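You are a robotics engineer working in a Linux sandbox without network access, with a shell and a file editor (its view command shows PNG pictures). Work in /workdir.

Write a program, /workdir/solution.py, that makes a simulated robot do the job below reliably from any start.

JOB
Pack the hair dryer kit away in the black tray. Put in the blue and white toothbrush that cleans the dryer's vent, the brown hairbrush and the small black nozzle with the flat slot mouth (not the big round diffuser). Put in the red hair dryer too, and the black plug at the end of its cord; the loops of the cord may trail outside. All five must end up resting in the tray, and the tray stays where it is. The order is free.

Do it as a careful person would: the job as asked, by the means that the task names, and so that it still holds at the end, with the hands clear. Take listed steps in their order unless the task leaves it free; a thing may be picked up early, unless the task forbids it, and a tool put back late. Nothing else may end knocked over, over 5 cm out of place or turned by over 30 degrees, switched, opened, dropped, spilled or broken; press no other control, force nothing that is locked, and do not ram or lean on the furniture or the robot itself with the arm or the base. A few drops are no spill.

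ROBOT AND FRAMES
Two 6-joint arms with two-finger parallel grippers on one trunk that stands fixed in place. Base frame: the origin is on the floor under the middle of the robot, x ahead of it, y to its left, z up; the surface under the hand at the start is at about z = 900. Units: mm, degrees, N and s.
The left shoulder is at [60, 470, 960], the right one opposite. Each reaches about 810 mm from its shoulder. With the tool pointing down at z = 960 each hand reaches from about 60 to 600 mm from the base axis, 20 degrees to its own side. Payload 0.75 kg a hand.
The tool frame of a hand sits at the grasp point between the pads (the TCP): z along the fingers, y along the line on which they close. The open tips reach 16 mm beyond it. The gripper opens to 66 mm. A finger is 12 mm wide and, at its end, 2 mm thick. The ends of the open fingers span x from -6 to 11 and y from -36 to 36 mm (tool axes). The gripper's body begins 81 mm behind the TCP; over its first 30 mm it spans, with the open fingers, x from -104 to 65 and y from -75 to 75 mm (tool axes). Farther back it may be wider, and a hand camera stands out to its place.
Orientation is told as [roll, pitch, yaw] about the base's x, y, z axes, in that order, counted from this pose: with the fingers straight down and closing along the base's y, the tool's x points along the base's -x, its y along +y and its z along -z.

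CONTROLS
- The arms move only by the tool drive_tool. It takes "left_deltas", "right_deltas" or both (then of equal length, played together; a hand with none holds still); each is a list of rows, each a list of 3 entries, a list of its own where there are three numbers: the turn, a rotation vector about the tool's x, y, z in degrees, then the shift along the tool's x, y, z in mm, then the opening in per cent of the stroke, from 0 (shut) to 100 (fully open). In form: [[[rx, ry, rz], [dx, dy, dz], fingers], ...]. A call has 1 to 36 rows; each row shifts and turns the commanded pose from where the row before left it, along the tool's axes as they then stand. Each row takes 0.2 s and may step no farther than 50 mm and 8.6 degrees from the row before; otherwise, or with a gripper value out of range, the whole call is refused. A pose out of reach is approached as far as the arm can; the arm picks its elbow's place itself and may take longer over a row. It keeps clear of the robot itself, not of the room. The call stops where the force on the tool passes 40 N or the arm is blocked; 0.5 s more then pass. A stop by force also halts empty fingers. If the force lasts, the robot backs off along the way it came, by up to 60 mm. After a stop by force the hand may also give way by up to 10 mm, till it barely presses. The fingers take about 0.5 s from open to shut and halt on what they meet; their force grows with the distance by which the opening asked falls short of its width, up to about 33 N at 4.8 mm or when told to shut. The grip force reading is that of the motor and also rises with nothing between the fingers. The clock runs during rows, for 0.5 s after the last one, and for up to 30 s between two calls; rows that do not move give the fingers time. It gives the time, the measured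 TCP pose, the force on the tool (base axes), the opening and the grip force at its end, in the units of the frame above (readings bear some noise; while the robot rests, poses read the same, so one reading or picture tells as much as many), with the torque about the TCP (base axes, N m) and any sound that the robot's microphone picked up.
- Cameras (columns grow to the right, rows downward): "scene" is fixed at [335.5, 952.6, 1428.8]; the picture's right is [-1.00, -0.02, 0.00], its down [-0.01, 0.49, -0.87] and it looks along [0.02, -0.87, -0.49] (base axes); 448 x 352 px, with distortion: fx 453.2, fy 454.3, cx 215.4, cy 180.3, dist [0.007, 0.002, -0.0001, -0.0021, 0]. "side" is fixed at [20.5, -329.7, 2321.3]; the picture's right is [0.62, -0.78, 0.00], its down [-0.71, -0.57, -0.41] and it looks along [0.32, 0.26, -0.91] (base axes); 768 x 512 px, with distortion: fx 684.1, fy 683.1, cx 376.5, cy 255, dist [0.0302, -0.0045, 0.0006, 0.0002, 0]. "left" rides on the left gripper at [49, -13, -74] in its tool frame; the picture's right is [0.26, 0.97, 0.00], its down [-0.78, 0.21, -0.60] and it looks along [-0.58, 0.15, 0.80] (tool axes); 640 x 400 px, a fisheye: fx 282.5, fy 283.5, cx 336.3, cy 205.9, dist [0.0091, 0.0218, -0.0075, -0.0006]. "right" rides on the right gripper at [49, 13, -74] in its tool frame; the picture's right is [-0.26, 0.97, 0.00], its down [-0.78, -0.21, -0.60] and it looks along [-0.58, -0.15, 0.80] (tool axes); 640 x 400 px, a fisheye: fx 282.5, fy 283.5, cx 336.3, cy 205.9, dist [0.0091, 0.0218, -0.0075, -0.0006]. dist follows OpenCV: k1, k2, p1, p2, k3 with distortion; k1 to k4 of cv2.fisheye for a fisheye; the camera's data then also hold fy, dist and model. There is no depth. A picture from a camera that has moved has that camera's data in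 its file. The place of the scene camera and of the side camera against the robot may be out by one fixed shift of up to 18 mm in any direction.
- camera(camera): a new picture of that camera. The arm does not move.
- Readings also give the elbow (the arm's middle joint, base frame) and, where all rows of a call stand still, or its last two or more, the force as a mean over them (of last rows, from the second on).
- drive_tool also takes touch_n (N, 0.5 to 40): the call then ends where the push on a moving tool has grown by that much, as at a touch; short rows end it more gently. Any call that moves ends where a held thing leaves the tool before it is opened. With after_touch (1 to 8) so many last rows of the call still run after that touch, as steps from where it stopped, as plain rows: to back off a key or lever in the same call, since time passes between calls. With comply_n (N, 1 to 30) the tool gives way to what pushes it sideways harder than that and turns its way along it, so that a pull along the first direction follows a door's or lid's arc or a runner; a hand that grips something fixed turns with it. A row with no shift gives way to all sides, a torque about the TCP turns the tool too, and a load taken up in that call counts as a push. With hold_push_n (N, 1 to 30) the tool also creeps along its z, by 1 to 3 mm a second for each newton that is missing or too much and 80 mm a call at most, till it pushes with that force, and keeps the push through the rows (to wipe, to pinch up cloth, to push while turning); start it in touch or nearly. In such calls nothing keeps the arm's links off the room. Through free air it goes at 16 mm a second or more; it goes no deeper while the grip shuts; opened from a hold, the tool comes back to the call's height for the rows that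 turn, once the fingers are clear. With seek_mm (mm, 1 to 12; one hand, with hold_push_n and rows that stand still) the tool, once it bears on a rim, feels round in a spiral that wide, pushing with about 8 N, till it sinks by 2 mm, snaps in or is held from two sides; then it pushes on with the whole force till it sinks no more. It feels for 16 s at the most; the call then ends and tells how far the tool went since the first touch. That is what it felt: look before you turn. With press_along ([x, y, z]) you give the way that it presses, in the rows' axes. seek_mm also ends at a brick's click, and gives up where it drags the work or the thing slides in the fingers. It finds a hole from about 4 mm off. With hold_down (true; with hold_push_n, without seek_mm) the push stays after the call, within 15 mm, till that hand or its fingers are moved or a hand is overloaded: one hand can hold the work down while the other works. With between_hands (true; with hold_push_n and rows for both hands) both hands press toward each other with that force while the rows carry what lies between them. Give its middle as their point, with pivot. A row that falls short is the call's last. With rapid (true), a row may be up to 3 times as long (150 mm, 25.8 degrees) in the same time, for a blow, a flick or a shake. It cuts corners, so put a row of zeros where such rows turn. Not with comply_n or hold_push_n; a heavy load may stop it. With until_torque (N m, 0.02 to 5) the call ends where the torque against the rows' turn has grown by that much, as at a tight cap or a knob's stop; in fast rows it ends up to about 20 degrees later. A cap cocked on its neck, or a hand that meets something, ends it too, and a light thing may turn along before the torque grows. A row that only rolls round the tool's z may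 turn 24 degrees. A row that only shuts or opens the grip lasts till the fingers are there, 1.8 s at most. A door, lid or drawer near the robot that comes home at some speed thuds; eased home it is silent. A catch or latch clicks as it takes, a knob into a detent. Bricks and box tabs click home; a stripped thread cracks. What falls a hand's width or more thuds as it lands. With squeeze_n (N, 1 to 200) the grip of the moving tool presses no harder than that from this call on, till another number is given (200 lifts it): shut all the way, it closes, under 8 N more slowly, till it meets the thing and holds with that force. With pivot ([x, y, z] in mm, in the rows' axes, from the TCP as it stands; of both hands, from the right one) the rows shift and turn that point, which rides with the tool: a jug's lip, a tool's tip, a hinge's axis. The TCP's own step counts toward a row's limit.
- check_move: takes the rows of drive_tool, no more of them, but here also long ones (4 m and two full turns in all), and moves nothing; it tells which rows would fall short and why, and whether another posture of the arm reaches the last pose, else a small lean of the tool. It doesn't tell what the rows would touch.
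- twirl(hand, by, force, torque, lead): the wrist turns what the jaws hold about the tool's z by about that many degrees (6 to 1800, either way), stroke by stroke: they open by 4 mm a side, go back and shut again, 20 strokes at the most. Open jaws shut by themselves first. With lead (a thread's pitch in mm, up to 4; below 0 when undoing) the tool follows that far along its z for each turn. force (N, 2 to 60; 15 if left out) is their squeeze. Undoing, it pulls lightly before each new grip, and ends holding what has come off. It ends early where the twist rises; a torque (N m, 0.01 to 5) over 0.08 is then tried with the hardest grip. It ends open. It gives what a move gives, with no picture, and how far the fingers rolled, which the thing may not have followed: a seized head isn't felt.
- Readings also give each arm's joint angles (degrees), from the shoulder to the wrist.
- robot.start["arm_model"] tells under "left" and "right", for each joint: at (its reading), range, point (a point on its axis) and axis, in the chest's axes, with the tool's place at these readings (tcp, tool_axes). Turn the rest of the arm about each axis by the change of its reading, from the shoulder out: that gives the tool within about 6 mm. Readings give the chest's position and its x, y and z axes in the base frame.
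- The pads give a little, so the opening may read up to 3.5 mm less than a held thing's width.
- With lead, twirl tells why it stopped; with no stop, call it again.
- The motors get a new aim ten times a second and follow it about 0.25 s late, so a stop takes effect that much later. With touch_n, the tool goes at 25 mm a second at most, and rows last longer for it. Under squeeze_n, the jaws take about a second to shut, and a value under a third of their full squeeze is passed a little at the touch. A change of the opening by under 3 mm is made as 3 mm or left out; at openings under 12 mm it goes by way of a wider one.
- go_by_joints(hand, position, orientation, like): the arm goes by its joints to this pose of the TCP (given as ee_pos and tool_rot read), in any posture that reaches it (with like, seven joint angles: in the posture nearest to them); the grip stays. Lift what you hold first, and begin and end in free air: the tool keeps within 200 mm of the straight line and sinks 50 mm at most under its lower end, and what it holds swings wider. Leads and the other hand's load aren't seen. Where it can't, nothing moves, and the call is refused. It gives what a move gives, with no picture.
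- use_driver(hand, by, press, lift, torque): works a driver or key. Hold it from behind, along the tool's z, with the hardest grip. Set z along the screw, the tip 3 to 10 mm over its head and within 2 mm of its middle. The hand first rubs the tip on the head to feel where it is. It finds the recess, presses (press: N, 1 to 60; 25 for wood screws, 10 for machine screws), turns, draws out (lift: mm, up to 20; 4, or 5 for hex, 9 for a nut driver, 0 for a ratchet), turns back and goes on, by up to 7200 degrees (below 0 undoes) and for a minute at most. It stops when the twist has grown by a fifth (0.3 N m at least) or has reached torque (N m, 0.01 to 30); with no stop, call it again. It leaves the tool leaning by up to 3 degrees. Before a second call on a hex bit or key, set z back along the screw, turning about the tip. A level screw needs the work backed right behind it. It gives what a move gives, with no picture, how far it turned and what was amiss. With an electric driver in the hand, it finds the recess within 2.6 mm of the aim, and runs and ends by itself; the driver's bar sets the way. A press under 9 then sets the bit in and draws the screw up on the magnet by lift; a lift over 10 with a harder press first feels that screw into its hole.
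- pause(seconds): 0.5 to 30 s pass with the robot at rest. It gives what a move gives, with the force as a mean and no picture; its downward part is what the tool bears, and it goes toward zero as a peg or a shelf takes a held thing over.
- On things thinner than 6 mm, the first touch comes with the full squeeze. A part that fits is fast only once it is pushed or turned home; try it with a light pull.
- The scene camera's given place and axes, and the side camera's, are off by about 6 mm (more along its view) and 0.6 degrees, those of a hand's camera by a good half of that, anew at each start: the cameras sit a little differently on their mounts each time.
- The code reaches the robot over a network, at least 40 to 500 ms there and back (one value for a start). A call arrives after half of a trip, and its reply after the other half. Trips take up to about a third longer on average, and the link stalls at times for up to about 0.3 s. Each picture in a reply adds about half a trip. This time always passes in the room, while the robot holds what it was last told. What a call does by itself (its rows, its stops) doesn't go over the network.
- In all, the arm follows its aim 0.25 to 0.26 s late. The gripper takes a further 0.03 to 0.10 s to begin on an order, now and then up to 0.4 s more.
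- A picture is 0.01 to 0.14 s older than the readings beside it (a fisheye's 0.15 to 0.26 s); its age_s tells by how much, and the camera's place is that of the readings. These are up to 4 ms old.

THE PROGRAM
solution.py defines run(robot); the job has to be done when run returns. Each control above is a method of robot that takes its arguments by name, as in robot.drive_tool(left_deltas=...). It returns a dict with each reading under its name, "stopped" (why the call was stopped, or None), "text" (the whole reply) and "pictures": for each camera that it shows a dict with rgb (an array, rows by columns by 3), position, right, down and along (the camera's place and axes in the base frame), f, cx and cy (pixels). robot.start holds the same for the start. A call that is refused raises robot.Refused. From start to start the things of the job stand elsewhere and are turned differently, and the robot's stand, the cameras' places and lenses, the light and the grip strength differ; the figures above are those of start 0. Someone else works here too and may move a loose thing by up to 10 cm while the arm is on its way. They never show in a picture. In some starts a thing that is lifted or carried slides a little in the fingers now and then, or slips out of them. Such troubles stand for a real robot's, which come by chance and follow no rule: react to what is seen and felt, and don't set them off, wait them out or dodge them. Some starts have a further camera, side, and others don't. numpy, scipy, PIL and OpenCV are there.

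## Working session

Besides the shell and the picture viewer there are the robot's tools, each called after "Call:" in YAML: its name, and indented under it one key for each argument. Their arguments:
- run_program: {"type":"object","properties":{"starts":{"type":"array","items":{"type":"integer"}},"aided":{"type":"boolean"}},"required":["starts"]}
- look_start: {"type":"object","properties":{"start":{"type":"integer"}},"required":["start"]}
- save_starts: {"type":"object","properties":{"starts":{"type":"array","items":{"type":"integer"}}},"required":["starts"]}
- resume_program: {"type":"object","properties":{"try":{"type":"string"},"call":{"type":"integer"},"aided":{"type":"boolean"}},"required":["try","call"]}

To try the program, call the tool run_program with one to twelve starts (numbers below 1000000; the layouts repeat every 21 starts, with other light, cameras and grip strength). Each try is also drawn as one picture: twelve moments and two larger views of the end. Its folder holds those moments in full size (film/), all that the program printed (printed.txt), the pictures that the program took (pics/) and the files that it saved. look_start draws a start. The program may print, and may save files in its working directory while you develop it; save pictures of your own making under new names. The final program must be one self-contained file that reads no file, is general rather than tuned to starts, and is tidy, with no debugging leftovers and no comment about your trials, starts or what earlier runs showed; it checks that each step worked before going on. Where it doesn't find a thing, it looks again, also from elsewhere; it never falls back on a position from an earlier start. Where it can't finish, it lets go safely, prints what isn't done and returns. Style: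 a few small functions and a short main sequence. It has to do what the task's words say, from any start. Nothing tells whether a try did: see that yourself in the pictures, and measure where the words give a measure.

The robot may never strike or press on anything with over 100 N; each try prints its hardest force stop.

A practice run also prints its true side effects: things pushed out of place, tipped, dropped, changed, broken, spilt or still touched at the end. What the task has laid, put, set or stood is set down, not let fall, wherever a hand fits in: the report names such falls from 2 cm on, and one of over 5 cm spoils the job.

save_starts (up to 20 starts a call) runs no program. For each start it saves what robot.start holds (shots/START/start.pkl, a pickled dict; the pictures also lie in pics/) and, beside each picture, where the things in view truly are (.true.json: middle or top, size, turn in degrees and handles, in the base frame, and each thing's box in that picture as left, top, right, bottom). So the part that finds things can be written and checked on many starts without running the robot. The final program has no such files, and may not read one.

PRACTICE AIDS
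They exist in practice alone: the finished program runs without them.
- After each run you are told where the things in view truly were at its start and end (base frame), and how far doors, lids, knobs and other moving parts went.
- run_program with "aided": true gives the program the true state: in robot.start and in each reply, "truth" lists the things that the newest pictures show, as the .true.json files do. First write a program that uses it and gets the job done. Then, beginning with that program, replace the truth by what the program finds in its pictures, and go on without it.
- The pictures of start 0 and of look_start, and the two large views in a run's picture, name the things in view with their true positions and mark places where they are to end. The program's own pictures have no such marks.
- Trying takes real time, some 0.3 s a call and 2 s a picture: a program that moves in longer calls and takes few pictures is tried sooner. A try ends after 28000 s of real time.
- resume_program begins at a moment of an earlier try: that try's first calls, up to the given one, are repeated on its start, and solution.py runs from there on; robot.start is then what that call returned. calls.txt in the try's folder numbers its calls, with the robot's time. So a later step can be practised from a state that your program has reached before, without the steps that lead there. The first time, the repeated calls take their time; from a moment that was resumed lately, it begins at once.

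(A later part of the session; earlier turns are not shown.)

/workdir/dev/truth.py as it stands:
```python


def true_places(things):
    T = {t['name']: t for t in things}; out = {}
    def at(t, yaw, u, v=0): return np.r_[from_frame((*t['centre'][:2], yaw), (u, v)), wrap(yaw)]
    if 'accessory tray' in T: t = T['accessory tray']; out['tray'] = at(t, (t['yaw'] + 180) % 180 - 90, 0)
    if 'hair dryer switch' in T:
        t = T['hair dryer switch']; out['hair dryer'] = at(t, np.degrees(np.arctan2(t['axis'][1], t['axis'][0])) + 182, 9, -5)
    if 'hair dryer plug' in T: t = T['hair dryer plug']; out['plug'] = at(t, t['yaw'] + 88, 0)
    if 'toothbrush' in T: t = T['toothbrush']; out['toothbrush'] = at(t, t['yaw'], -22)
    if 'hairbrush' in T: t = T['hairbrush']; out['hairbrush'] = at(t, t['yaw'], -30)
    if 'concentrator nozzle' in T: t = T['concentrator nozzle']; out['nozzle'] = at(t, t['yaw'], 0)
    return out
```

```bash
cd /workdir; ls; wc -l src/*.py dev/*.py; cat dev/build.sh; cat src/a_shapes.py src/b_arm.py
```

```text
dev
pics
runs
shots
solution.py
src
start0
v
   123 src/a_shapes.py
   135 src/b_arm.py
   149 src/c_vision.py
   104 src/c_xfind.py
   189 src/d_plan.py
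    85 src/e_handle.py
   148 src/f_job.py
    96 dev/base.py
    18 dev/c1.py
    46 dev/c2.py
    17 dev/c3.py
    35 dev/d1.py
    34 dev/d2.py
    22 dev/d3.py
    26 dev/d4.py
    21 dev/e1.py
    20 dev/e2.py
    35 dev/e3.py
    19 dev/e4.py
    15 dev/e5.py
    25 dev/f1.py
    59 dev/fit1.py
    59 dev/fit2.py
    12 dev/fit3.py
    30 dev/g1.py
    14 dev/g2.py
    43 dev/geo.py
    16 dev/k1.py
     9 dev/k2.py
    17 dev/k3.py
    12 dev/kin.py
    43 dev/lib.py
    11 dev/ls_starts.py
    34 dev/m1.py
    23 dev/m2.py
    11 dev/mv.py
    26 dev/p1.py
    12 dev/p2.py
    10 dev/r1.py
    10 dev/r2.py
     7 dev/r3.py
    21 dev/s1.py
    19 dev/s2.py
    18 dev/sheet.py
     8 dev/sidebird.py
    31 dev/spy.py
    14 dev/t1.py
    11 dev/t2.py
    19 dev/t3.py
    24 dev/t4.py
    13 dev/truth.py
  1998 total
cd /workdir; cat src/[a-f]_*.py dev/truth.py dev/spy.py > solution.py; python -m pyflakes solution.py 2>/dev/null; python -c "import ast;ast.parse(open('solution.py').read())"; wc -l solution.py
"""Packs the hair dryer kit into the black tray, guided by the two hand cameras.

Lengths are in mm and angles in degrees, in the base frame. A thing lies at a place (x, y, yaw);
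a hand is at a pose (x, y, z, yaw, lean, roll).
"""
from collections import namedtuple
from contextlib import suppress
from dataclasses import dataclass, replace
from functools import cache, partial
from itertools import product

import cv2
import numpy as np
from scipy.optimize import least_squares
from scipy.spatial import ConvexHull
from scipy.spatial.transform import Rotation

COUNTER, FLOOR, RIM = 900., 907., 920.   # heights of the counter, the tray's floor and its rim
TRAY = np.array([185., 135.])            # half sizes of the tray, outside
INSIDE = TRAY - 10
STROKE = 66.
DOWN = np.diag([-1., 1., -1.])


# ---------------------------------------------------------------- the things

def part(colour, *ellipsoids):
    """A convex part of one colour, as points on ellipsoids (centre, half sizes) that span it."""
    ball = np.array([[np.cos(a) * np.cos(e), np.sin(a) * np.cos(e), np.sin(e)]
                     for a in np.radians(range(0, 360, 30)) for e in np.radians(range(-90, 91, 45))])
    return colour, np.vstack([e[:3] + ball * e[3:] for e in np.array(ellipsoids, float)])


@dataclass(eq=False)
class Thing:
    """Its frame has the origin under the grasp point; the fingers close across the first axis."""
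    name: str
    parts: list
    grip: tuple                  # the TCP's height over what it lies on, the width held, the opening to come with
    enough: float                # the score from which a sighting of it counts
    roll: int = 8                # how far the hand may be rolled to the side
    slides: tuple = (0,)         # how far along it the grasp may be shifted
    turns: tuple = (0, 180)      # the hand's yaws against it
    yaws: tuple = (0, 360, 10)   # the range of its yaws in the tray

    @property
    def colours(self):
        return list({colour: None for colour, _ in self.parts if colour})

    @property
    def black(self):
        return self.colours == ['dark']


DRYER = Thing('hair dryer', [
    part('red', (53, 25, 35, 37, 37, 35), (58, -5, 33, 37, 18, 34), (72, -104, 19, 20, 2, 19)),
    part('dark', (16, 0, 27, 6, 19, 17), (-57, 0, 14, 9, 15, 14)),
    part('dark', (-67, 0, 12, 3, 5, 5), (-78, 0, 9, 3, 4, 4))],
    (25, 32, 62), .33, roll=28, yaws=(60, 111, 5))
PLUG = Thing('plug', [
    part('dark', (-10, 0, 8, 2, 9, 6), (14, 0, 9, 1, 14, 8)),
    part('dark', (17, -11, 9, 4, 6, 9), (17, 11, 9, 4, 6, 9)),
    part('dark', (-30, 0, 6, 1, 4.5, 4.5), (-12, 0, 8, 1, 6.5, 6)),
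    part(None, (25, 0, 9, 2, 8, 3), (36, 0, 9, 2, 8, 3))],
    (16, 24, 38), .56, roll=12, yaws=(100, 181, 10))
HAIRBRUSH = Thing('hairbrush', [
    part('brown', (-74, 0, 9, 13, 13, 9), (10, 0, 9, 5, 11, 9)),
    part('brown', (10, 0, 9, 3, 11, 8), (45, 0, 9, 10, 28, 9), (85, 0, 9, 20, 32, 9), (118, 0, 9, 28, 28, 9)),
    part('dark', (68, 0, 21, 20, 24, 5), (118, 0, 21, 22, 24, 5)),
    part(None, (70, 0, 38, 10, 18, 4), (125, 0, 38, 10, 18, 4))],
    (18, 22, 48), .38, slides=(0, -20, -40))
TOOTHBRUSH = Thing('toothbrush', [
    part('blue', (-44, 0, 5, 1, 7.5, 5), (27, 0, 5, 3, 5.5, 4)),
    part('pale', (-65, 0, 5, 7, 7, 5), (-46, 0, 5, 1, 7, 5)),
    part('pale', (32, 0, 5, 2, 5, 3), (110, 0, 8, 6, 6, 8))],
    (15, 13, 36), .35, slides=(0, 20, -25, -50))
NOZZLE = Thing('nozzle', [
    part('dark', (0, 0, 1, 24, 24, 1), (0, 0, 12, 24, 24, 1), (-27, 0, 54, 6, 7, 2), (27, 0, 54, 6, 7, 2))],
    (19, 48, 66), .49, turns=(0, 180, 25, -25, 155, -155), yaws=(0, 360, 30))
BARREL = replace(DRYER, parts=DRYER.parts[:1])
KIT = [PLUG, DRYER, HAIRBRUSH, TOOTHBRUSH, NOZZLE]   # the plug goes first: the dryer's cord would push it against the rim


def wrap(angle):
    return (angle + 180) % 360 - 180


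def from_frame(place, points):
    """Points (x, y, ...) given in the frame of a place, as seen from outside it. Broadcasts."""
    place, points = np.asarray(place, float), np.asarray(points, float)
    xy = place[..., 0] + 1j * place[..., 1] + np.exp(1j * np.radians(place[..., 2])) * (points[..., 0] + 1j * points[..., 1])
    rest = np.broadcast_to(points[..., 2:], xy.shape + (points.shape[-1] - 2,))
    return np.concatenate([np.stack([xy.real, xy.imag], -1), rest], -1)


def to_frame(place, points):
    """The inverse of from_frame, for one place."""
    points = np.array(points, float)
    points[..., :2] -= place[:2]
    return from_frame((0, 0, -place[2]), points)


@cache
def footprint(thing):
    """Points round the outlines of a thing's parts, seen from above."""
    hulls = [cv2.convexHull(points[:, :2].astype(np.float32)) for _, points in thing.parts]
    corners = [cv2.approxPolyDP(hull, 1.5, True)[:, 0] for hull in hulls]
    return np.vstack([np.linspace(a, b, int(np.linalg.norm(b - a) / 15) + 1, endpoint=False)
                      for c in corners for a, b in zip(c, np.roll(c, 1, 0))])


def rim_gap(tray, points):
    """How far points lie inside the tray's rim; below 0 if they are beyond it."""
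    over = np.abs(to_frame(tray, points)[..., :2]) - (INSIDE - 12)
    return 12 - np.linalg.norm(np.maximum(over, 0), axis=-1) - np.minimum(over.max(-1), 0)


def rest_height(tray, place):
    return FLOOR if rim_gap(tray, place[:2]) > 0 else COUNTER


def fill(picture, points, value):
    cv2.fillConvexPoly(picture, cv2.convexHull(np.int32(np.round(points * 16))), value, shift=4)


# ---------------------------------------------------------------- the arms

class Trouble(Exception):
    """A step did not go as planned; it can be tried again."""


def tool_axes(pose):
    """The tool's axes (as columns) at poses: leaned forward, rolled to the side, then turned."""
    (cy, cl, cr), (sy, sl, sr) = (f(np.radians(np.moveaxis(pose[..., 3:], -1, 0))) for f in (np.cos, np.sin))
    axes = [(-cl, sl * sr, -sl * cr), (0 * cr, cr, sr), (sl, cl * sr, -cl * cr)]
    return np.stack([np.stack([cy * x - sy * y, sy * x + cy * y, z], -1) for x, y, z in axes], -1)


def backed(pose, distance):
    """The pose drawn back along the fingers."""
    return pose - np.r_[distance * tool_axes(pose)[:, 2], 0, 0, 0]


def raised(pose, height):
    return pose + np.array([0, 0, height, 0, 0, 0])


def rotation(vector):
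    return cv2.Rodrigues(np.radians(vector))[0]


def turn_between(first, second):
    return Rotation.from_matrix(first.T @ second).as_rotvec(degrees=True)


class Arm:
    """One arm. Its poses are true ones: the calibrated offsets are added to the joints' readings."""
    JOINTS = [0, 1, 3, 4, 5, 6]
    WRIST = 200.     # from the wrist to the TCP

    def __init__(self, robot, name):
        self.robot, self.name = robot, name
        model, chest = robot.start['arm_model'][name], np.array(robot.start['chest position'])
        self.zero, self.axes, points = (np.array(model[key])[self.JOINTS] for key in ('at', 'axis', 'point'))
        self.points, self.tcp, self.tool = points + chest, model['tcp'] + chest, np.array(model['tool_axes']).T
        self.shoulder = self.points[1]
        self.side = np.sign(self.shoulder[1])
        self.errors = np.zeros(9)    # the offsets of the six joints, and the camera's turn on its mount
        self.eye = np.array([49., -13 * self.side, -74])   # the camera's place in the tool's frame
        self.way = np.zeros(6)       # the direction in which each joint was last driven
        self.opening = STROKE
        self.read(robot.start)

    def read(self, reply):
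        self.joints = np.array(reply[self.name + '_joint angles'])[self.JOINTS]
        self.width = reply[self.name + '_gripper_width']

    def chain(self, joints):
        """The tool's axes and place at these joint angles, and how they change with them."""
        turn, shift, axes, points = np.eye(3), np.zeros(3), [], []
        for axis, point, angle in zip(self.axes, self.points, joints - self.zero):
            axes.append(turn @ axis)
            points.append(turn @ point + shift)
            turn = turn @ rotation(axis * angle)
            shift = points[-1] - turn @ point
        tcp = turn @ self.tcp + shift
        return turn @ self.tool, tcp, np.hstack([np.radians(np.cross(axes, tcp - points)), axes]).T

    def solve(self, pose, joints):
        """The joint readings, near the given ones, at which the hand is at the pose."""
        wanted = tool_axes(pose)
        for _ in range(6):
            axes, tcp, slopes = self.chain(joints + self.errors[:6])
            miss = np.r_[pose[:3] - tcp, axes @ turn_between(axes, wanted)]
            joints = joints + np.clip(np.linalg.lstsq(slopes, miss, rcond=None)[0], -10, 10)
        return joints

    @property
    def pose(self):
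        axes, tcp, _ = self.chain(self.joints + self.errors[:6])
        lean, roll, yaw = Rotation.from_matrix(axes @ DOWN).as_euler('yxz', degrees=True)
        return np.r_[tcp, yaw, -lean, roll]

    def wrist(self, pose):
        """The wrist's place, from the shoulder."""
        return pose[..., :3] - self.WRIST * tool_axes(pose)[..., 2] - self.shoulder

    def twist(self, pose):
        """The hand's yaw against the arm's own bearing."""
        wrist = self.wrist(pose)
        return wrap(pose[..., 3] - np.degrees(np.arctan2(wrist[..., 1], wrist[..., 0])))

    def within_reach(self, pose, reach=585):
        """The pose, drawn in toward the shoulder as far as needed."""
        wrist = self.wrist(pose)
        scale = np.sqrt(reach ** 2 - wrist[2] ** 2) / np.linalg.norm(wrist[:2])
        return pose + np.r_[min(scale - 1, 0) * wrist[:2], 0, 0, 0, 0]

    def path(self, start, goal, step):
        """Poses up to the goal: the wrist goes straight and its last joint stays within its range."""
        change = goal - start
        change[3] = wrap(change[3])
        change[3] += 360 * np.round((self.twist(goal) - self.twist(start) - change[3]) / 360)
        count = int(np.ceil((np.linalg.norm(change[:3]) + 5 * np.linalg.norm(change[3:]) + 1e-6) / step))
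        shares = np.linspace(0, 1, count + 1)[1:, None]
        poses = start + shares * change
        poses[:, :2] += (self.wrist(start) * (1 - shares) + self.wrist(goal) * shares - self.wrist(poses))[:, :2]
        return poses

    def drive(self, rows):
        for first in range(0, len(rows), 36):
            reply = self.robot.drive_tool(**{self.name + '_deltas': [
                [list(map(float, turn)), list(map(float, shift)), float(100 * self.opening / STROKE)]
                for turn, shift in rows[first:first + 36]]})
            self.read(reply)
            if reply['stopped']:
                self.way = np.zeros(6)
                raise Trouble(f'the {self.name} arm stopped: {reply["stopped"]}')

    def move(self, goal, step=35):
        """Goes to the pose. Where a joint turns round, the lag that friction gives it is taken up first."""
        start = self.pose
        play = np.array([.12, .3 + .0012 * np.linalg.norm(start[:2] - self.shoulder[:2]), .48, .1, .25, .2])
        joints, aims = self.joints, [self.joints + self.way * play]
        for pose in self.path(start, goal, step):
            ahead = self.solve(pose, joints)
            way = np.where(np.abs(ahead - joints) > .04, np.sign(ahead - joints), self.way)
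            if (way != self.way).any():
                aims.append(joints + way * play)
            joints, self.way = ahead, way
            aims.append(joints + way * play)
        aims = [self.chain(aim) for aim in aims]
        self.drive([(turn_between(a[0], b[0]), a[0].T @ (b[1] - a[1])) for a, b in zip(aims, aims[1:])])
        return np.linalg.norm(self.pose[:3] - goal[:3])

    def set_fingers(self, opening):
        self.opening = opening
        self.drive([(np.zeros(3), np.zeros(3))] * 2)
```

```bash
cd /workdir; cat src/c_vision.py src/c_xfind.py
```

```text
# ---------------------------------------------------------------- seeing

# Where the open fingers show in the left hand's picture; in the right hand's they are mirrored.
FINGERS = [[(-40, 150), (30, 128), (110, 133), (264, 108), (268, 165), (215, 260), (170, 370), (140, 400), (-40, 400)],
           [(400, 185), (420, 148), (545, 226), (600, 236), (630, 270), (680, 400), (423, 400), (416, 280)]]
TIPS = [[(-90, 127), (-40, 5), (-2, 40)], [(90, 171), (34, 22), (-18, 36)]]   # corner, from the middle column, and edges


def soft(value):
    return np.clip(value, -1, 1)


class View:
    """A picture of a hand camera, with how much each pixel looks like each colour (-1 to 1)."""

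    def __init__(self, arm, picture):
        self.arm, self.joints, self.picture = arm, arm.joints, picture
        self.mount = arm.chain(arm.joints)[0].T @ np.array([picture[key] for key in ('right', 'down', 'along')]).T
        self.centre, self.focal = np.array([picture['cx'], picture['cy']]), np.array([picture['f'], picture['fy']])
        self.lens = np.r_[picture['dist'][::-1], 1]
        clear = np.zeros(picture['rgb'].shape[:2], np.uint8)
        cv2.circle(clear, tuple(map(int, self.centre)), 316, 1, -1)
        for finger in np.array(FINGERS[:1]), np.array(FINGERS[1:]):
            cv2.fillPoly(clear, finger if arm.side > 0 else finger * [-1, 1] + [674, 0], 0)
        self.clear = cv2.erode(clear, np.ones((3, 3)), borderValue=0) > 0
        rgb = cv2.GaussianBlur(picture['rgb'].astype(np.float32), (0, 0), .8)
        seen = rgb[self.clear]
        white = np.median(seen[seen.sum(1) > .7 * np.percentile(seen.sum(1), 97)], 0)
        self.light = (rgb / white).mean(2)
        red, green, blue = np.moveaxis(np.log(rgb / white + .06), 2, 0)
        warm, yellow = red - green, green - blue
        self.colours = {
            'red': cv2.morphologyEx(soft(np.minimum(warm - .4, .3 * warm + .05 - yellow) / .1), cv2.MORPH_CLOSE, np.ones((11, 11))),
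            'brown': soft(np.minimum(np.minimum(warm - .2, yellow - .1), yellow - .3 * warm) / .07),
            'blue': soft((blue - red - .4) / .15),
            'dark': soft(np.minimum(.45 - self.light, .25 - np.abs(red - blue)) / .08),
            'pale': soft(np.minimum(self.light - .4, .45 - np.abs(red - blue)) / .08)}

    def camera(self, errors=None):
        """The camera's true axes and place."""
        errors = self.arm.errors if errors is None else errors
        axes, tcp, _ = self.arm.chain(self.joints + errors[:6])
        return axes @ rotation(errors[6:]) @ self.mount, tcp + axes @ self.arm.eye

    def pixels(self, points):
        axes, eye = self.camera()
        rays = (points - eye) @ axes
        across = np.linalg.norm(rays[..., :2], axis=-1, keepdims=True) + 1e-9
        angle = np.arctan2(across, rays[..., 2:])
        return self.centre + self.focal * rays[..., :2] / across * angle * np.polyval(self.lens, angle ** 2)

    def rays(self, pixels):
        flat = (pixels - self.centre) / self.focal
        angle = bent = np.linalg.norm(flat, axis=-1, keepdims=True) + 1e-9
        for _ in range(5):
            angle = bent / np.polyval(self.lens, angle ** 2)
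        return np.concatenate([flat / bent * np.sin(angle), np.cos(angle)], -1)

    def from_above(self, layers, grid):
        """Layers of the picture as they fall on a grid of points; zero where nothing is seen."""
        pixels = self.pixels(grid).astype(np.float32)
        return [cv2.remap(np.float32(layer * self.clear), pixels, None, cv2.INTER_LINEAR) for layer in layers]

    def tray_border(self, tray):
        """Rays to the border of the dark areas that lie mostly on the tray, and to points just beyond it."""
        dark = cv2.morphologyEx(np.uint8((self.light < .45) & self.clear), cv2.MORPH_OPEN, np.ones((13, 13)))
        count, areas = cv2.connectedComponents(dark)
        rows, columns = (index[::7] for index in np.nonzero(dark))
        inside = outline_miss(self, self.rays(np.c_[columns, rows]), tray) > 0
        dark = (np.bincount(areas[rows, columns], inside - .4, count) > 10)[areas]
        border = (cv2.dilate(np.uint8(dark), np.ones((3, 3))) > dark) & (self.light > .45) & (cv2.erode(np.uint8(self.clear), np.ones((7, 7))) > 0)
        rows, columns = (index[::3] for index in np.nonzero(border))
        light = cv2.GaussianBlur(self.light, (0, 0), 2)
        outward = np.stack([slope[rows, columns] for slope in np.gradient(light)[::-1]], -1)
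        outward /= np.linalg.norm(outward, axis=1, keepdims=True) + 1e-9
        pixels = np.c_[columns, rows] - outward / 2
        return self.rays(np.stack([pixels, pixels + 2 * outward]))


def place_camera(views):
    """Finds where an arm's camera sits on its hand, from the corners of the fingertips in its pictures."""
    arm, dark = views[0].arm, soft((.45 - np.max([view.light for view in views], 0)) / .1)
    across, offsets = [], []
    for (corner, *edges), y in zip(np.array(TIPS) * [int(arm.side), 1], (-33.8, 33.8)):
        wedge = -np.ones((33, 33), np.float32)
        fill(wedge, 16 + np.array([(0, 0), *edges, sum(edges)]), 1)
        left, top = corner + (307, -30)
        score = cv2.filter2D(dark, -1, wedge / wedge.size)[top:top + 61, left:left + 61]
        if score.max() < .9:
            return False
        ray = views[0].mount @ views[0].rays(np.add((left, top), cv2.minMaxLoc(score)[3]))
        across.append(np.eye(3) - np.outer(ray, ray))
        offsets.append(across[-1] @ (8.6, y * arm.side, 16))
    arm.eye = np.linalg.solve(sum(across), sum(offsets))
    return True


def grid_round(centre, half, cell, height):
    steps = np.arange(-int(half / cell), int(half / cell) + 1) * cell
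    return np.stack(np.broadcast_arrays(centre[0] + steps, centre[1] + steps[:, None], height), -1)


def on_plane(eye, rays, height):
    return eye + rays * (height - eye[2]) / np.minimum(rays[..., 2:], -.05)


def spot_tray(views):
    """The rough place of the tray: a dark oblong of its size with the light counter round it."""
    grid = grid_round((480, 0), 700, 8, RIM)
    dark = sum(view.from_above([soft((.45 - view.light) / .1)], grid)[0] for view in views)
    dark, best = soft(dark / 2), (-np.inf, None)
    for yaw in range(-90, 90, 5):
        gap = rim_gap((0, 0, yaw), grid_round((0, 0), 280, 8, 0))
        score = cv2.filter2D(dark, -1, np.select([gap > 50, gap > 0, gap > -20, gap > -50], [.3, 1, 0, -1]), borderType=cv2.BORDER_CONSTANT)
        best = max(best, (score.max(), (*grid.reshape(-1, 3)[score.argmax(), :2], yaw)))
    return np.array(best[1])


def outline_miss(view, rays, tray, errors=None):
    """By how many pixels rays pass inside the tray's outline."""
    axes, eye = view.camera(errors)
    gap = np.maximum(*(rim_gap(tray, on_plane(eye, rays @ axes.T, height)) for height in (COUNTER, RIM - 3)))
    distance = np.linalg.norm(on_plane(eye, rays @ axes.T, RIM) - eye, axis=-1)
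    return (gap + 10) * 280 * (eye[2] - RIM) ** .5 / distance ** 1.5


def fit_tray(views, tray, spread, gates=(100, 40, 15, 6, 3)):
    """Fits the tray's place and the errors of the views' arms, known so far to that spread, to the tray's outline.

    Sets the arms' errors; gives the place and how many points of the outline agree with it."""
    arms = list({view.arm: None for view in views})
    prior = np.concatenate([tray] + [arm.errors for arm in arms])
    spread = np.concatenate([[30, 30, 5]] + [spread] * len(arms))

    def misses(shift, borders):
        values = prior + shift * spread
        errors = dict(zip(arms, values[3:].reshape(-1, 9)))
        return [outline_miss(view, rays, values[:3], errors[view.arm]) for view, rays in zip(views, borders)]

    borders, shift = [view.tray_border(tray) for view in views], np.zeros(len(prior))
    for gate in gates:
        near = [rays[0][(np.abs(at) < gate) & (at - beyond > .8)] for rays, (at, beyond) in zip(borders, misses(shift, borders))]
        shift = least_squares(lambda s: np.r_[np.arctan(np.concatenate(misses(s, near)) * 3 / gate), s * 2], shift, max_nfev=8).x
    values = prior + shift * spread
    for arm, errors in zip(arms, values[3:].reshape(-1, 9)):
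        arm.errors = errors
    return values[:3], np.sum(np.abs(np.concatenate(misses(shift, near))) < 1.5)


# ---------------------------------------------------------------- finding the things

FRONT = 240.   # what is nearer than this belongs to the robot
Sighting = namedtuple('Sighting', 'score place')


def slopes(picture, blur):
    """The gradient as complex numbers."""
    along_rows, along_columns = np.gradient(cv2.GaussianBlur(np.float32(picture), (0, 0), blur))
    return along_columns + 1j * along_rows


def evidence(view, thing, tray, grid, cell):
    """What a view shows on a grid: whether it is seen, its edges' doubled direction, and the thing's colours."""
    seen, light, *colours = view.from_above([1, view.light] + [view.colours[name] for name in thing.colours], grid)
    level, sure = np.log(light + .03), cv2.erode(seen, np.ones((7, 7))) > .99
    if thing.black and grid[0, 0, 2] > FLOOR + 5:   # in the tray it is only a little darker than the floor round it
        sure &= rim_gap(tray, grid) > 4
        floor = np.float32(sure & (light < .45))
        around = cv2.GaussianBlur(level * floor, (0, 0), 20 / cell) / (cv2.GaussianBlur(floor, (0, 0), 20 / cell) + 1e-6)
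        colours = [soft((around - level) / .25) * floor]
    slope = slopes(level, 1) / cell
    edges = slope ** 2 / (np.abs(slope) ** 2 + EPS ** 2) * sure
    return np.float32([seen, edges.real, edges.imag] + colours)


EPS, WE, WA, PINS = .03, .4, .3, 0


def pattern(thing, place, surface, eye, cell, reach):
    """The weights for the layers of evidence, for a thing as it is seen from the eye."""
    labels, size = np.zeros((2 * reach + 1,) * 2, np.uint8), 2 * int(7 / cell) + 1
    for colour, points in thing.parts:
        shadow = on_plane(eye, from_frame(place, points) + [0, 0, surface] - eye, surface + 10)
        if colour or PINS or thing is not PLUG:
            fill(labels, (shadow[:, :2] - place[:2]) / cell + reach, 1 + thing.colours.index(colour) if colour else 255)
    areas = [np.uint8(labels == 1 + k) for k in range(len(thing.colours))]
    rings = [cv2.dilate(area, np.ones((size, size))) * (labels == 0) for area in areas]
    edges = sum(slope ** 2 / (np.abs(slope) + 1e-6) for slope in (slopes(area, .7) for area in areas))
    edges *= cv2.dilate(np.uint8(labels == 255), np.ones((3, 3))) == 0
    edges *= (.55 if thing.black else .4) / np.abs(edges).sum()
    return np.float32([edges.real, edges.imag] + [
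        weight * (area / (area.sum() + 1) - ring / (ring.sum() + 1)) for weight, area, ring in zip((.2 if thing.black else .3, .07), areas, rings)])


def visible(view, centre):
    return view.from_above([1], grid_round(centre, 40, 5, FLOOR))[0].mean()


def best_views(views, centre):
    """The few views that show the surroundings of a point best."""
    worth = [visible(view, centre) / np.sum((view.camera()[1] - np.r_[centre[:2], FLOOR]) ** 2) for view in views]
    return [views[k] for k in np.argsort(worth)[::-1][:3] if worth[k] >= .4 * max(worth)]


def rank(sighting):
    return -sighting.score


def match(thing, views, tray, surface, centre, half, cell, yaws):
    """Sightings of a thing on a surface within half of the centre, the best first.

    Over a wide area the views are merged into one from far above."""
    reach = int((np.linalg.norm(footprint(thing), axis=1).max() + 45) / cell)
    grid = grid_round(centre, half + reach * cell, cell, surface + 10)
    shown = [(view.camera()[1], evidence(view, thing, tray, grid, cell)) for view in views]
    count = max(sum(visible(view, centre) for view in views), .7)
    if half > 150:
        total = sum(layers / np.sum((grid - eye) ** 2 / 400 ** 2, -1) ** 3 for eye, layers in shown)
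        shown = [(np.r_[centre[:2], 1e5], np.float32(total / (total[0] + .02)))]
    scores = [sum(cv2.matchTemplate(layer, weights, cv2.TM_CCORR) for eye, layers in shown for layer, weights in zip(
        layers[1:], pattern(thing, np.r_[centre[:2], yaw], surface, eye, cell, reach))) for yaw in yaws]
    grid, turn = grid[reach:-reach, reach:-reach], np.argmax(scores, 0)
    best = np.max(scores, 0) / count - 2 * (((rim_gap(tray, grid) > 0) != (surface == FLOOR)) | (grid[..., 0] < FRONT))
    peaks = zip(*np.nonzero(best == cv2.dilate(best, np.ones((int(80 / cell),) * 2))))
    return sorted((Sighting(best[at], np.r_[grid[at][:2], wrap(yaws[turn[at]])]) for at in peaks), key=rank)


def locate(thing, views, tray, centre, half):
    """Sightings of a thing within half of the centre: in the tray and outside, and either way round."""
    views, gap = best_views(views, centre), rim_gap(tray, centre[:2])
    for surface in [FLOOR] * (gap > -half).item() + [COUNTER] * (gap < half).item():
        best = partial(match, thing, views, tray, surface)
        first = best(centre, min(half, 36) if thing.black and surface == FLOOR and gap > 0 else half, 3, range(0, 360, 10))[0].place
        for place in first, best(first, 24, 3, first[2] + np.arange(170, 191, 10))[0].place:
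            place = best(place, 6, 1.5, place[2] + np.arange(-8, 9, 4))[0].place
            yield best(place, 2, 1, place[2] + np.arange(-2, 3, 2))[0]


def search(thing, views, tray, others):
    """Sightings of a thing at the likeliest places within reach."""
    for surface, centre, half in (COUNTER, (480, 0), 700), (FLOOR, tray, 190):
        seeds = match(thing, views, tray, surface, centre, half, 4, range(0, 360, 10))
        for seed in [seed for seed in seeds[:8] if not mistaken(thing, seed.place, others)][:3]:
            yield from locate(thing, views, tray, seed.place, 30)


def mistaken(thing, place, others):
    """Whether a black thing would lie where another thing is known to be."""
    return thing.black and any(
        cv2.pointPolygonTest(cv2.convexHull(np.float32(points[:, :2])), to_frame(lying, place[:2]), True) > -6
        for other, lying in others for _, points in other.parts)
```

```bash
cd /workdir; cat src/d_plan.py
```

```text
# ---------------------------------------------------------------- planning

@cache
def profile(thing):
    """A map of how high a thing stands, round its origin."""
    grid, heights = grid_round((0, 0), 160, 2, 1), 0
    for _, points in thing.parts:
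        faces = ConvexHull(points).equations
        levels = -grid @ faces[:, [0, 1, 3]].T / np.where(np.abs(faces[:, 2]) > 1e-6, faces[:, 2], 1e-6)
        top, bottom = levels[..., faces[:, 2] >= -1e-6].min(-1), levels[..., faces[:, 2] < -1e-6].max(-1)
        heights = np.maximum(heights, top * (top >= bottom))
    return np.float32(heights)


class Relief:
    """A map of how high the counter, the tray and the things on them stand."""
    CORNER, CELL, CELLS = np.array([100., -800.]), 2., (850, 400)

    def __init__(self, tray, lying):
        grid = np.stack(np.meshgrid(*map(np.arange, self.CELLS[::-1])), -1) * self.CELL + self.CORNER
        gap, self.widened = rim_gap(tray, grid), {}
        self.heights = np.select([gap > 0, gap > -11], [FLOOR, RIM], COUNTER).astype(np.float32)
        for thing, place in lying:
            layer = cv2.remap(profile(thing), np.float32(to_frame(place, grid) / 2 + 80), None, cv2.INTER_NEAREST)
            self.heights = np.maximum(self.heights, (layer + rest_height(tray, place)) * (layer > 0), dtype=np.float32)

    def sample(self, layer, points):
        cells = np.clip(np.round((points[..., :2] - self.CORNER) / self.CELL), 0, np.array(self.CELLS[::-1]) - 1).astype(int)
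        return layer[cells[..., 1], cells[..., 0]]

    def height(self, points, margin):
        """The greatest height within the margin round each point."""
        if margin not in self.widened:
            self.widened[margin] = cv2.dilate(self.heights, cv2.getStructuringElement(cv2.MORPH_ELLIPSE, (margin + 1,) * 2))
        return self.sample(self.widened[margin], points)

    def room(self, points):
        """How far the tray's floor is free round each point."""
        return self.sample(self.CELL * cv2.distanceTransform(np.uint8(self.heights == FLOOR), cv2.DIST_L2, 5), points)


def hand_points(poses, opening):
    """The corners of the fingers, the gripper's body and its cameras, and the way of the fingertips as they shut."""
    corners = [(x, opening / 2 + y, z) for xs, y, z in (((-6, 11), 3, 16), ((-9, 12), 9, 2), ((-12, 14), 16, -15), ((-16, 16), 26, -40))
               for x in xs] + [(-25, 75, -81), (25, 75, -81), (65, 25, -72), (-60, 30, -81), (-104, 30, -81)]
    corners += [(0, opening * share, 16) for share in (.2, .3, .4)]
    corners = np.array(corners + [(x, -y, z) for x, y, z in corners])
    return poses[..., None, :3] + corners @ np.swapaxes(tool_axes(poses), -1, -2)


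def hand_at(place, grasps, height):
    """The hand's poses for grasps (slide, height, turn, lean, roll) of a thing at a place. Broadcasts."""
    slide, above, turn, lean, roll = np.moveaxis(grasps, -1, 0)
    x, y = np.moveaxis(from_frame(place, np.stack([slide, 0 * slide], -1)), -1, 0)
    return np.stack(np.broadcast_arrays(x, y, height + above, place[..., 2] + turn, lean, roll), -1)


def grasps_of(thing):
    """The ways to hold a thing with the fingertips above what it lies on, and a cost for each."""
    height, _, opening = thing.grip
    grasps = np.array(list(product(thing.slides, [0], thing.turns, range(-25, 41, 5), range(-thing.roll, thing.roll + 1, 4))), float)
    lowest = hand_points(hand_at(np.zeros(3), grasps, 0), opening)[..., 2].min(-1)
    grasps[:, 1] = np.maximum(height - 16 * (1 - np.cos(np.radians(grasps[:, 3]))), min(height - 16, 2) - lowest)
    slide, _, turn, lean, roll = grasps.T
    return grasps, np.abs(slide) / 12 + np.abs(wrap(2 * turn)) / 25 + (lean / np.where(lean > 0, 14, 10)) ** 2 + np.abs(roll / 7) ** 1.5


def reach_cost(arm, poses):
    """What speaks against poses for which the arm has to stretch, with the room to lift from them."""
    stretch = np.linalg.norm(arm.wrist(raised(poses, 35)), axis=-1)
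    return (np.maximum(stretch - 565, 0) / 9) ** 2 + 1e3 * (stretch > 598)


def hand_cost(arm, poses, opening, relief, surface):
    """What speaks against having the hand at these poses: the arm's limits, or things in its way."""
    cost, points = reach_cost(arm, poses) + 1e3 * (np.abs(arm.twist(poses)) > 160), hand_points(poses, opening)
    for margin, weight in ((0, 100), (4, 8), (8, 3), (14, 1)):
        height = relief.height(points, margin)
        cost = cost + weight * ((height > surface) & (height + margin > points[..., 2])).any(-1)
    return cost


def crowding(room):
    return (np.maximum(24 - room, 0) / 5) ** 2


def wish(thing, slots, tray, where):
    """What speaks against places in the tray's frame: the cord is to lead out over the right rim, uncrossed."""
    x, y, yaw = slots.T
    if thing is DRYER:
        plug = to_frame(tray, where[PLUG])[0] if PLUG in where else -TRAY[0]
        return ((yaw - 85) / 12) ** 2 + np.abs(y + 30) / 20 + (np.maximum(min(plug, -90) + 100 - x, 0) / 10) ** 2
    if thing is PLUG:
        return ((yaw - 140) / 20) ** 2 + ((y + 60) / 10) ** 2 + ((x + 115) / 15) ** 2
    return 0


class Choices:
    """The grasps with which a thing can be taken from where it lies, and the places in the tray for it."""

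    def __init__(self, thing, where, tray, arms, overhang=False):
        place, others = where[thing], [(other, lying) for other, lying in where.items() if other is not thing]
        self.thing, self.relief, surface = thing, Relief(tray, others), rest_height(tray, place)
        around = Relief(tray, others + [(BARREL, place)]) if thing is DRYER else self.relief
        grasps, cost = grasps_of(thing)
        self.grasps = {}
        for arm in arms:
            total = cost + hand_cost(arm, hand_at(place, grasps, surface), thing.grip[2], around, surface)
            good = [i for i in np.argsort(total) if total[i] < 1e3][:200]
            if good:
                self.grasps[arm] = grasps[good], total[good]
        slots = np.array(list(product(range(-150, 151, 10), range(-100, 101, 10), range(*thing.yaws))), float)
        places, outline = from_frame(tray, slots) + [0, 0, tray[2]], footprint(thing)
        outline = outline[outline[:, 0] > -12] if overhang else outline
        room = self.relief.room(from_frame(places[:, None], outline)).min(-1)
        fingers = np.array([[0, 1], [0, -1]]) * (thing.grip[1] / 2 + 12)
        self.places = places[room > 3]
        self.outlines = from_frame(self.places[:, None], np.r_[outline, fingers])
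        if not self.grasps or not len(self.places):
            raise Trouble(f'no way to bring the {thing.name} into the tray')
        self.place_cost = (crowding(room) + wish(thing, slots, tray, where))[room > 3]
        self.cost = self.place_cost + np.min([(cost + reach_cost(arm, hand_at(self.places[:, None], grasps, FLOOR))).min(1)
                                              for arm, (grasps, cost) in self.grasps.items()], 0)


def arrange(choices, tray):
    """Books a place for each thing by moving them in turn; gives the first thing's cost for crowding the rest."""
    corner, random = tray[:2] - 220, np.random.default_rng(0)
    cells = [np.int32((c.outlines - corner) / 2) for c in choices]

    def crowded(k, booked):
        free = np.ones((220, 220), np.uint8)
        for other in booked.keys() - {k}:
            for _, points in choices[other].thing.parts:
                fill(free, (from_frame(choices[other].places[booked[other]], points[:, :2]) - corner) / 2, 0)
        room = cv2.distanceTransform(free, cv2.DIST_L2, 3) - cv2.distanceTransform(1 - free, cv2.DIST_L2, 3)
        return crowding(2 * np.minimum(room, 99)[cells[k][..., 1], cells[k][..., 0]].min(-1))

    def attempt():
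        booked = {}
        for noise in (8, 2, 0, 0):
            for k in random.permutation(len(choices)):
                booked[k] = np.argmin(choices[k].cost + crowded(k, booked) + noise * random.gumbel(size=len(cells[k])))
        return sum(choices[k].cost[i] + crowded(k, booked)[i] / 2 for k, i in booked.items()), booked

    return crowded(0, min((attempt() for _ in range(15 * len(choices) - 14)), key=lambda found: found[0])[1])


Plan = namedtuple('Plan', 'cost arm grasp goal lift')


def held_at(poses, grasp):
    """The places of a thing that is held with the grasp by a hand at the poses."""
    places = poses[..., [0, 1, 3]] - [0, 0, grasp[2]]
    return from_frame(places, (-grasp[0], 0, 0)) + places * [0, 0, 1]


def carry_height(arm, thing, grasp, start, goal, relief):
    """The height of the TCP at which the thing and the hand clear all that lies on their way."""
    poses = arm.path(start, goal, 15)
    under = relief.height(from_frame(held_at(poses, grasp)[:, None], footprint(thing)), 6).max()
    points = hand_points(poses, thing.grip[1])
    return max(under + grasp[1], (relief.height(points, 6) - points[..., 2] + poses[:, 2:3]).max()) + 16


def plan_move(todo, where, tray, arms, overhang=False):
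    """The best arm, grasp and place in the tray for the first thing to do, carried low and leaving room for the rest.

    If no arm can take the dryer all the way, it is first laid over the rim, where the other arm reaches it."""
    thing, own, rest = todo[0], Choices(todo[0], where, tray, arms, overhang), []
    for other in todo[1:]:
        with suppress(Trouble):
            rest.append(Choices(other, where, tray, arms))
    extra, plans = arrange([own] + rest, tray), []
    best = np.argsort(own.cost + extra)[:400]
    for arm, (grasps, cost) in own.grasps.items():
        takes, puts = hand_at(where[thing], grasps, rest_height(tray, where[thing])), hand_at(own.places[best, None], grasps, FLOOR)
        totals = cost + (own.place_cost + extra)[best, None] + hand_cost(arm, puts, thing.grip[1] + 14, own.relief, FLOOR)
        for total, goal, put, j in zip(totals.min(1), own.places[best], puts, totals.argmin(1)):
            height = carry_height(arm, thing, grasps[j], takes[j], put[j], own.relief)
            plans.append(Plan(total + np.clip(height - COUNTER - grasps[j, 1] - 42, 0, 20), arm, grasps[j], goal, height))
    plan = min(plans, key=lambda plan: plan.cost)
    if thing is DRYER and plan.cost > 30 and not overhang and rim_gap(tray, where[DRYER][:2]) < -50:
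        return plan_move(todo[:1], where, tray, arms, overhang=True)
    if plan.cost > 1e3:
        raise Trouble(f'no way to bring the {thing.name} into the tray')
    return plan
```

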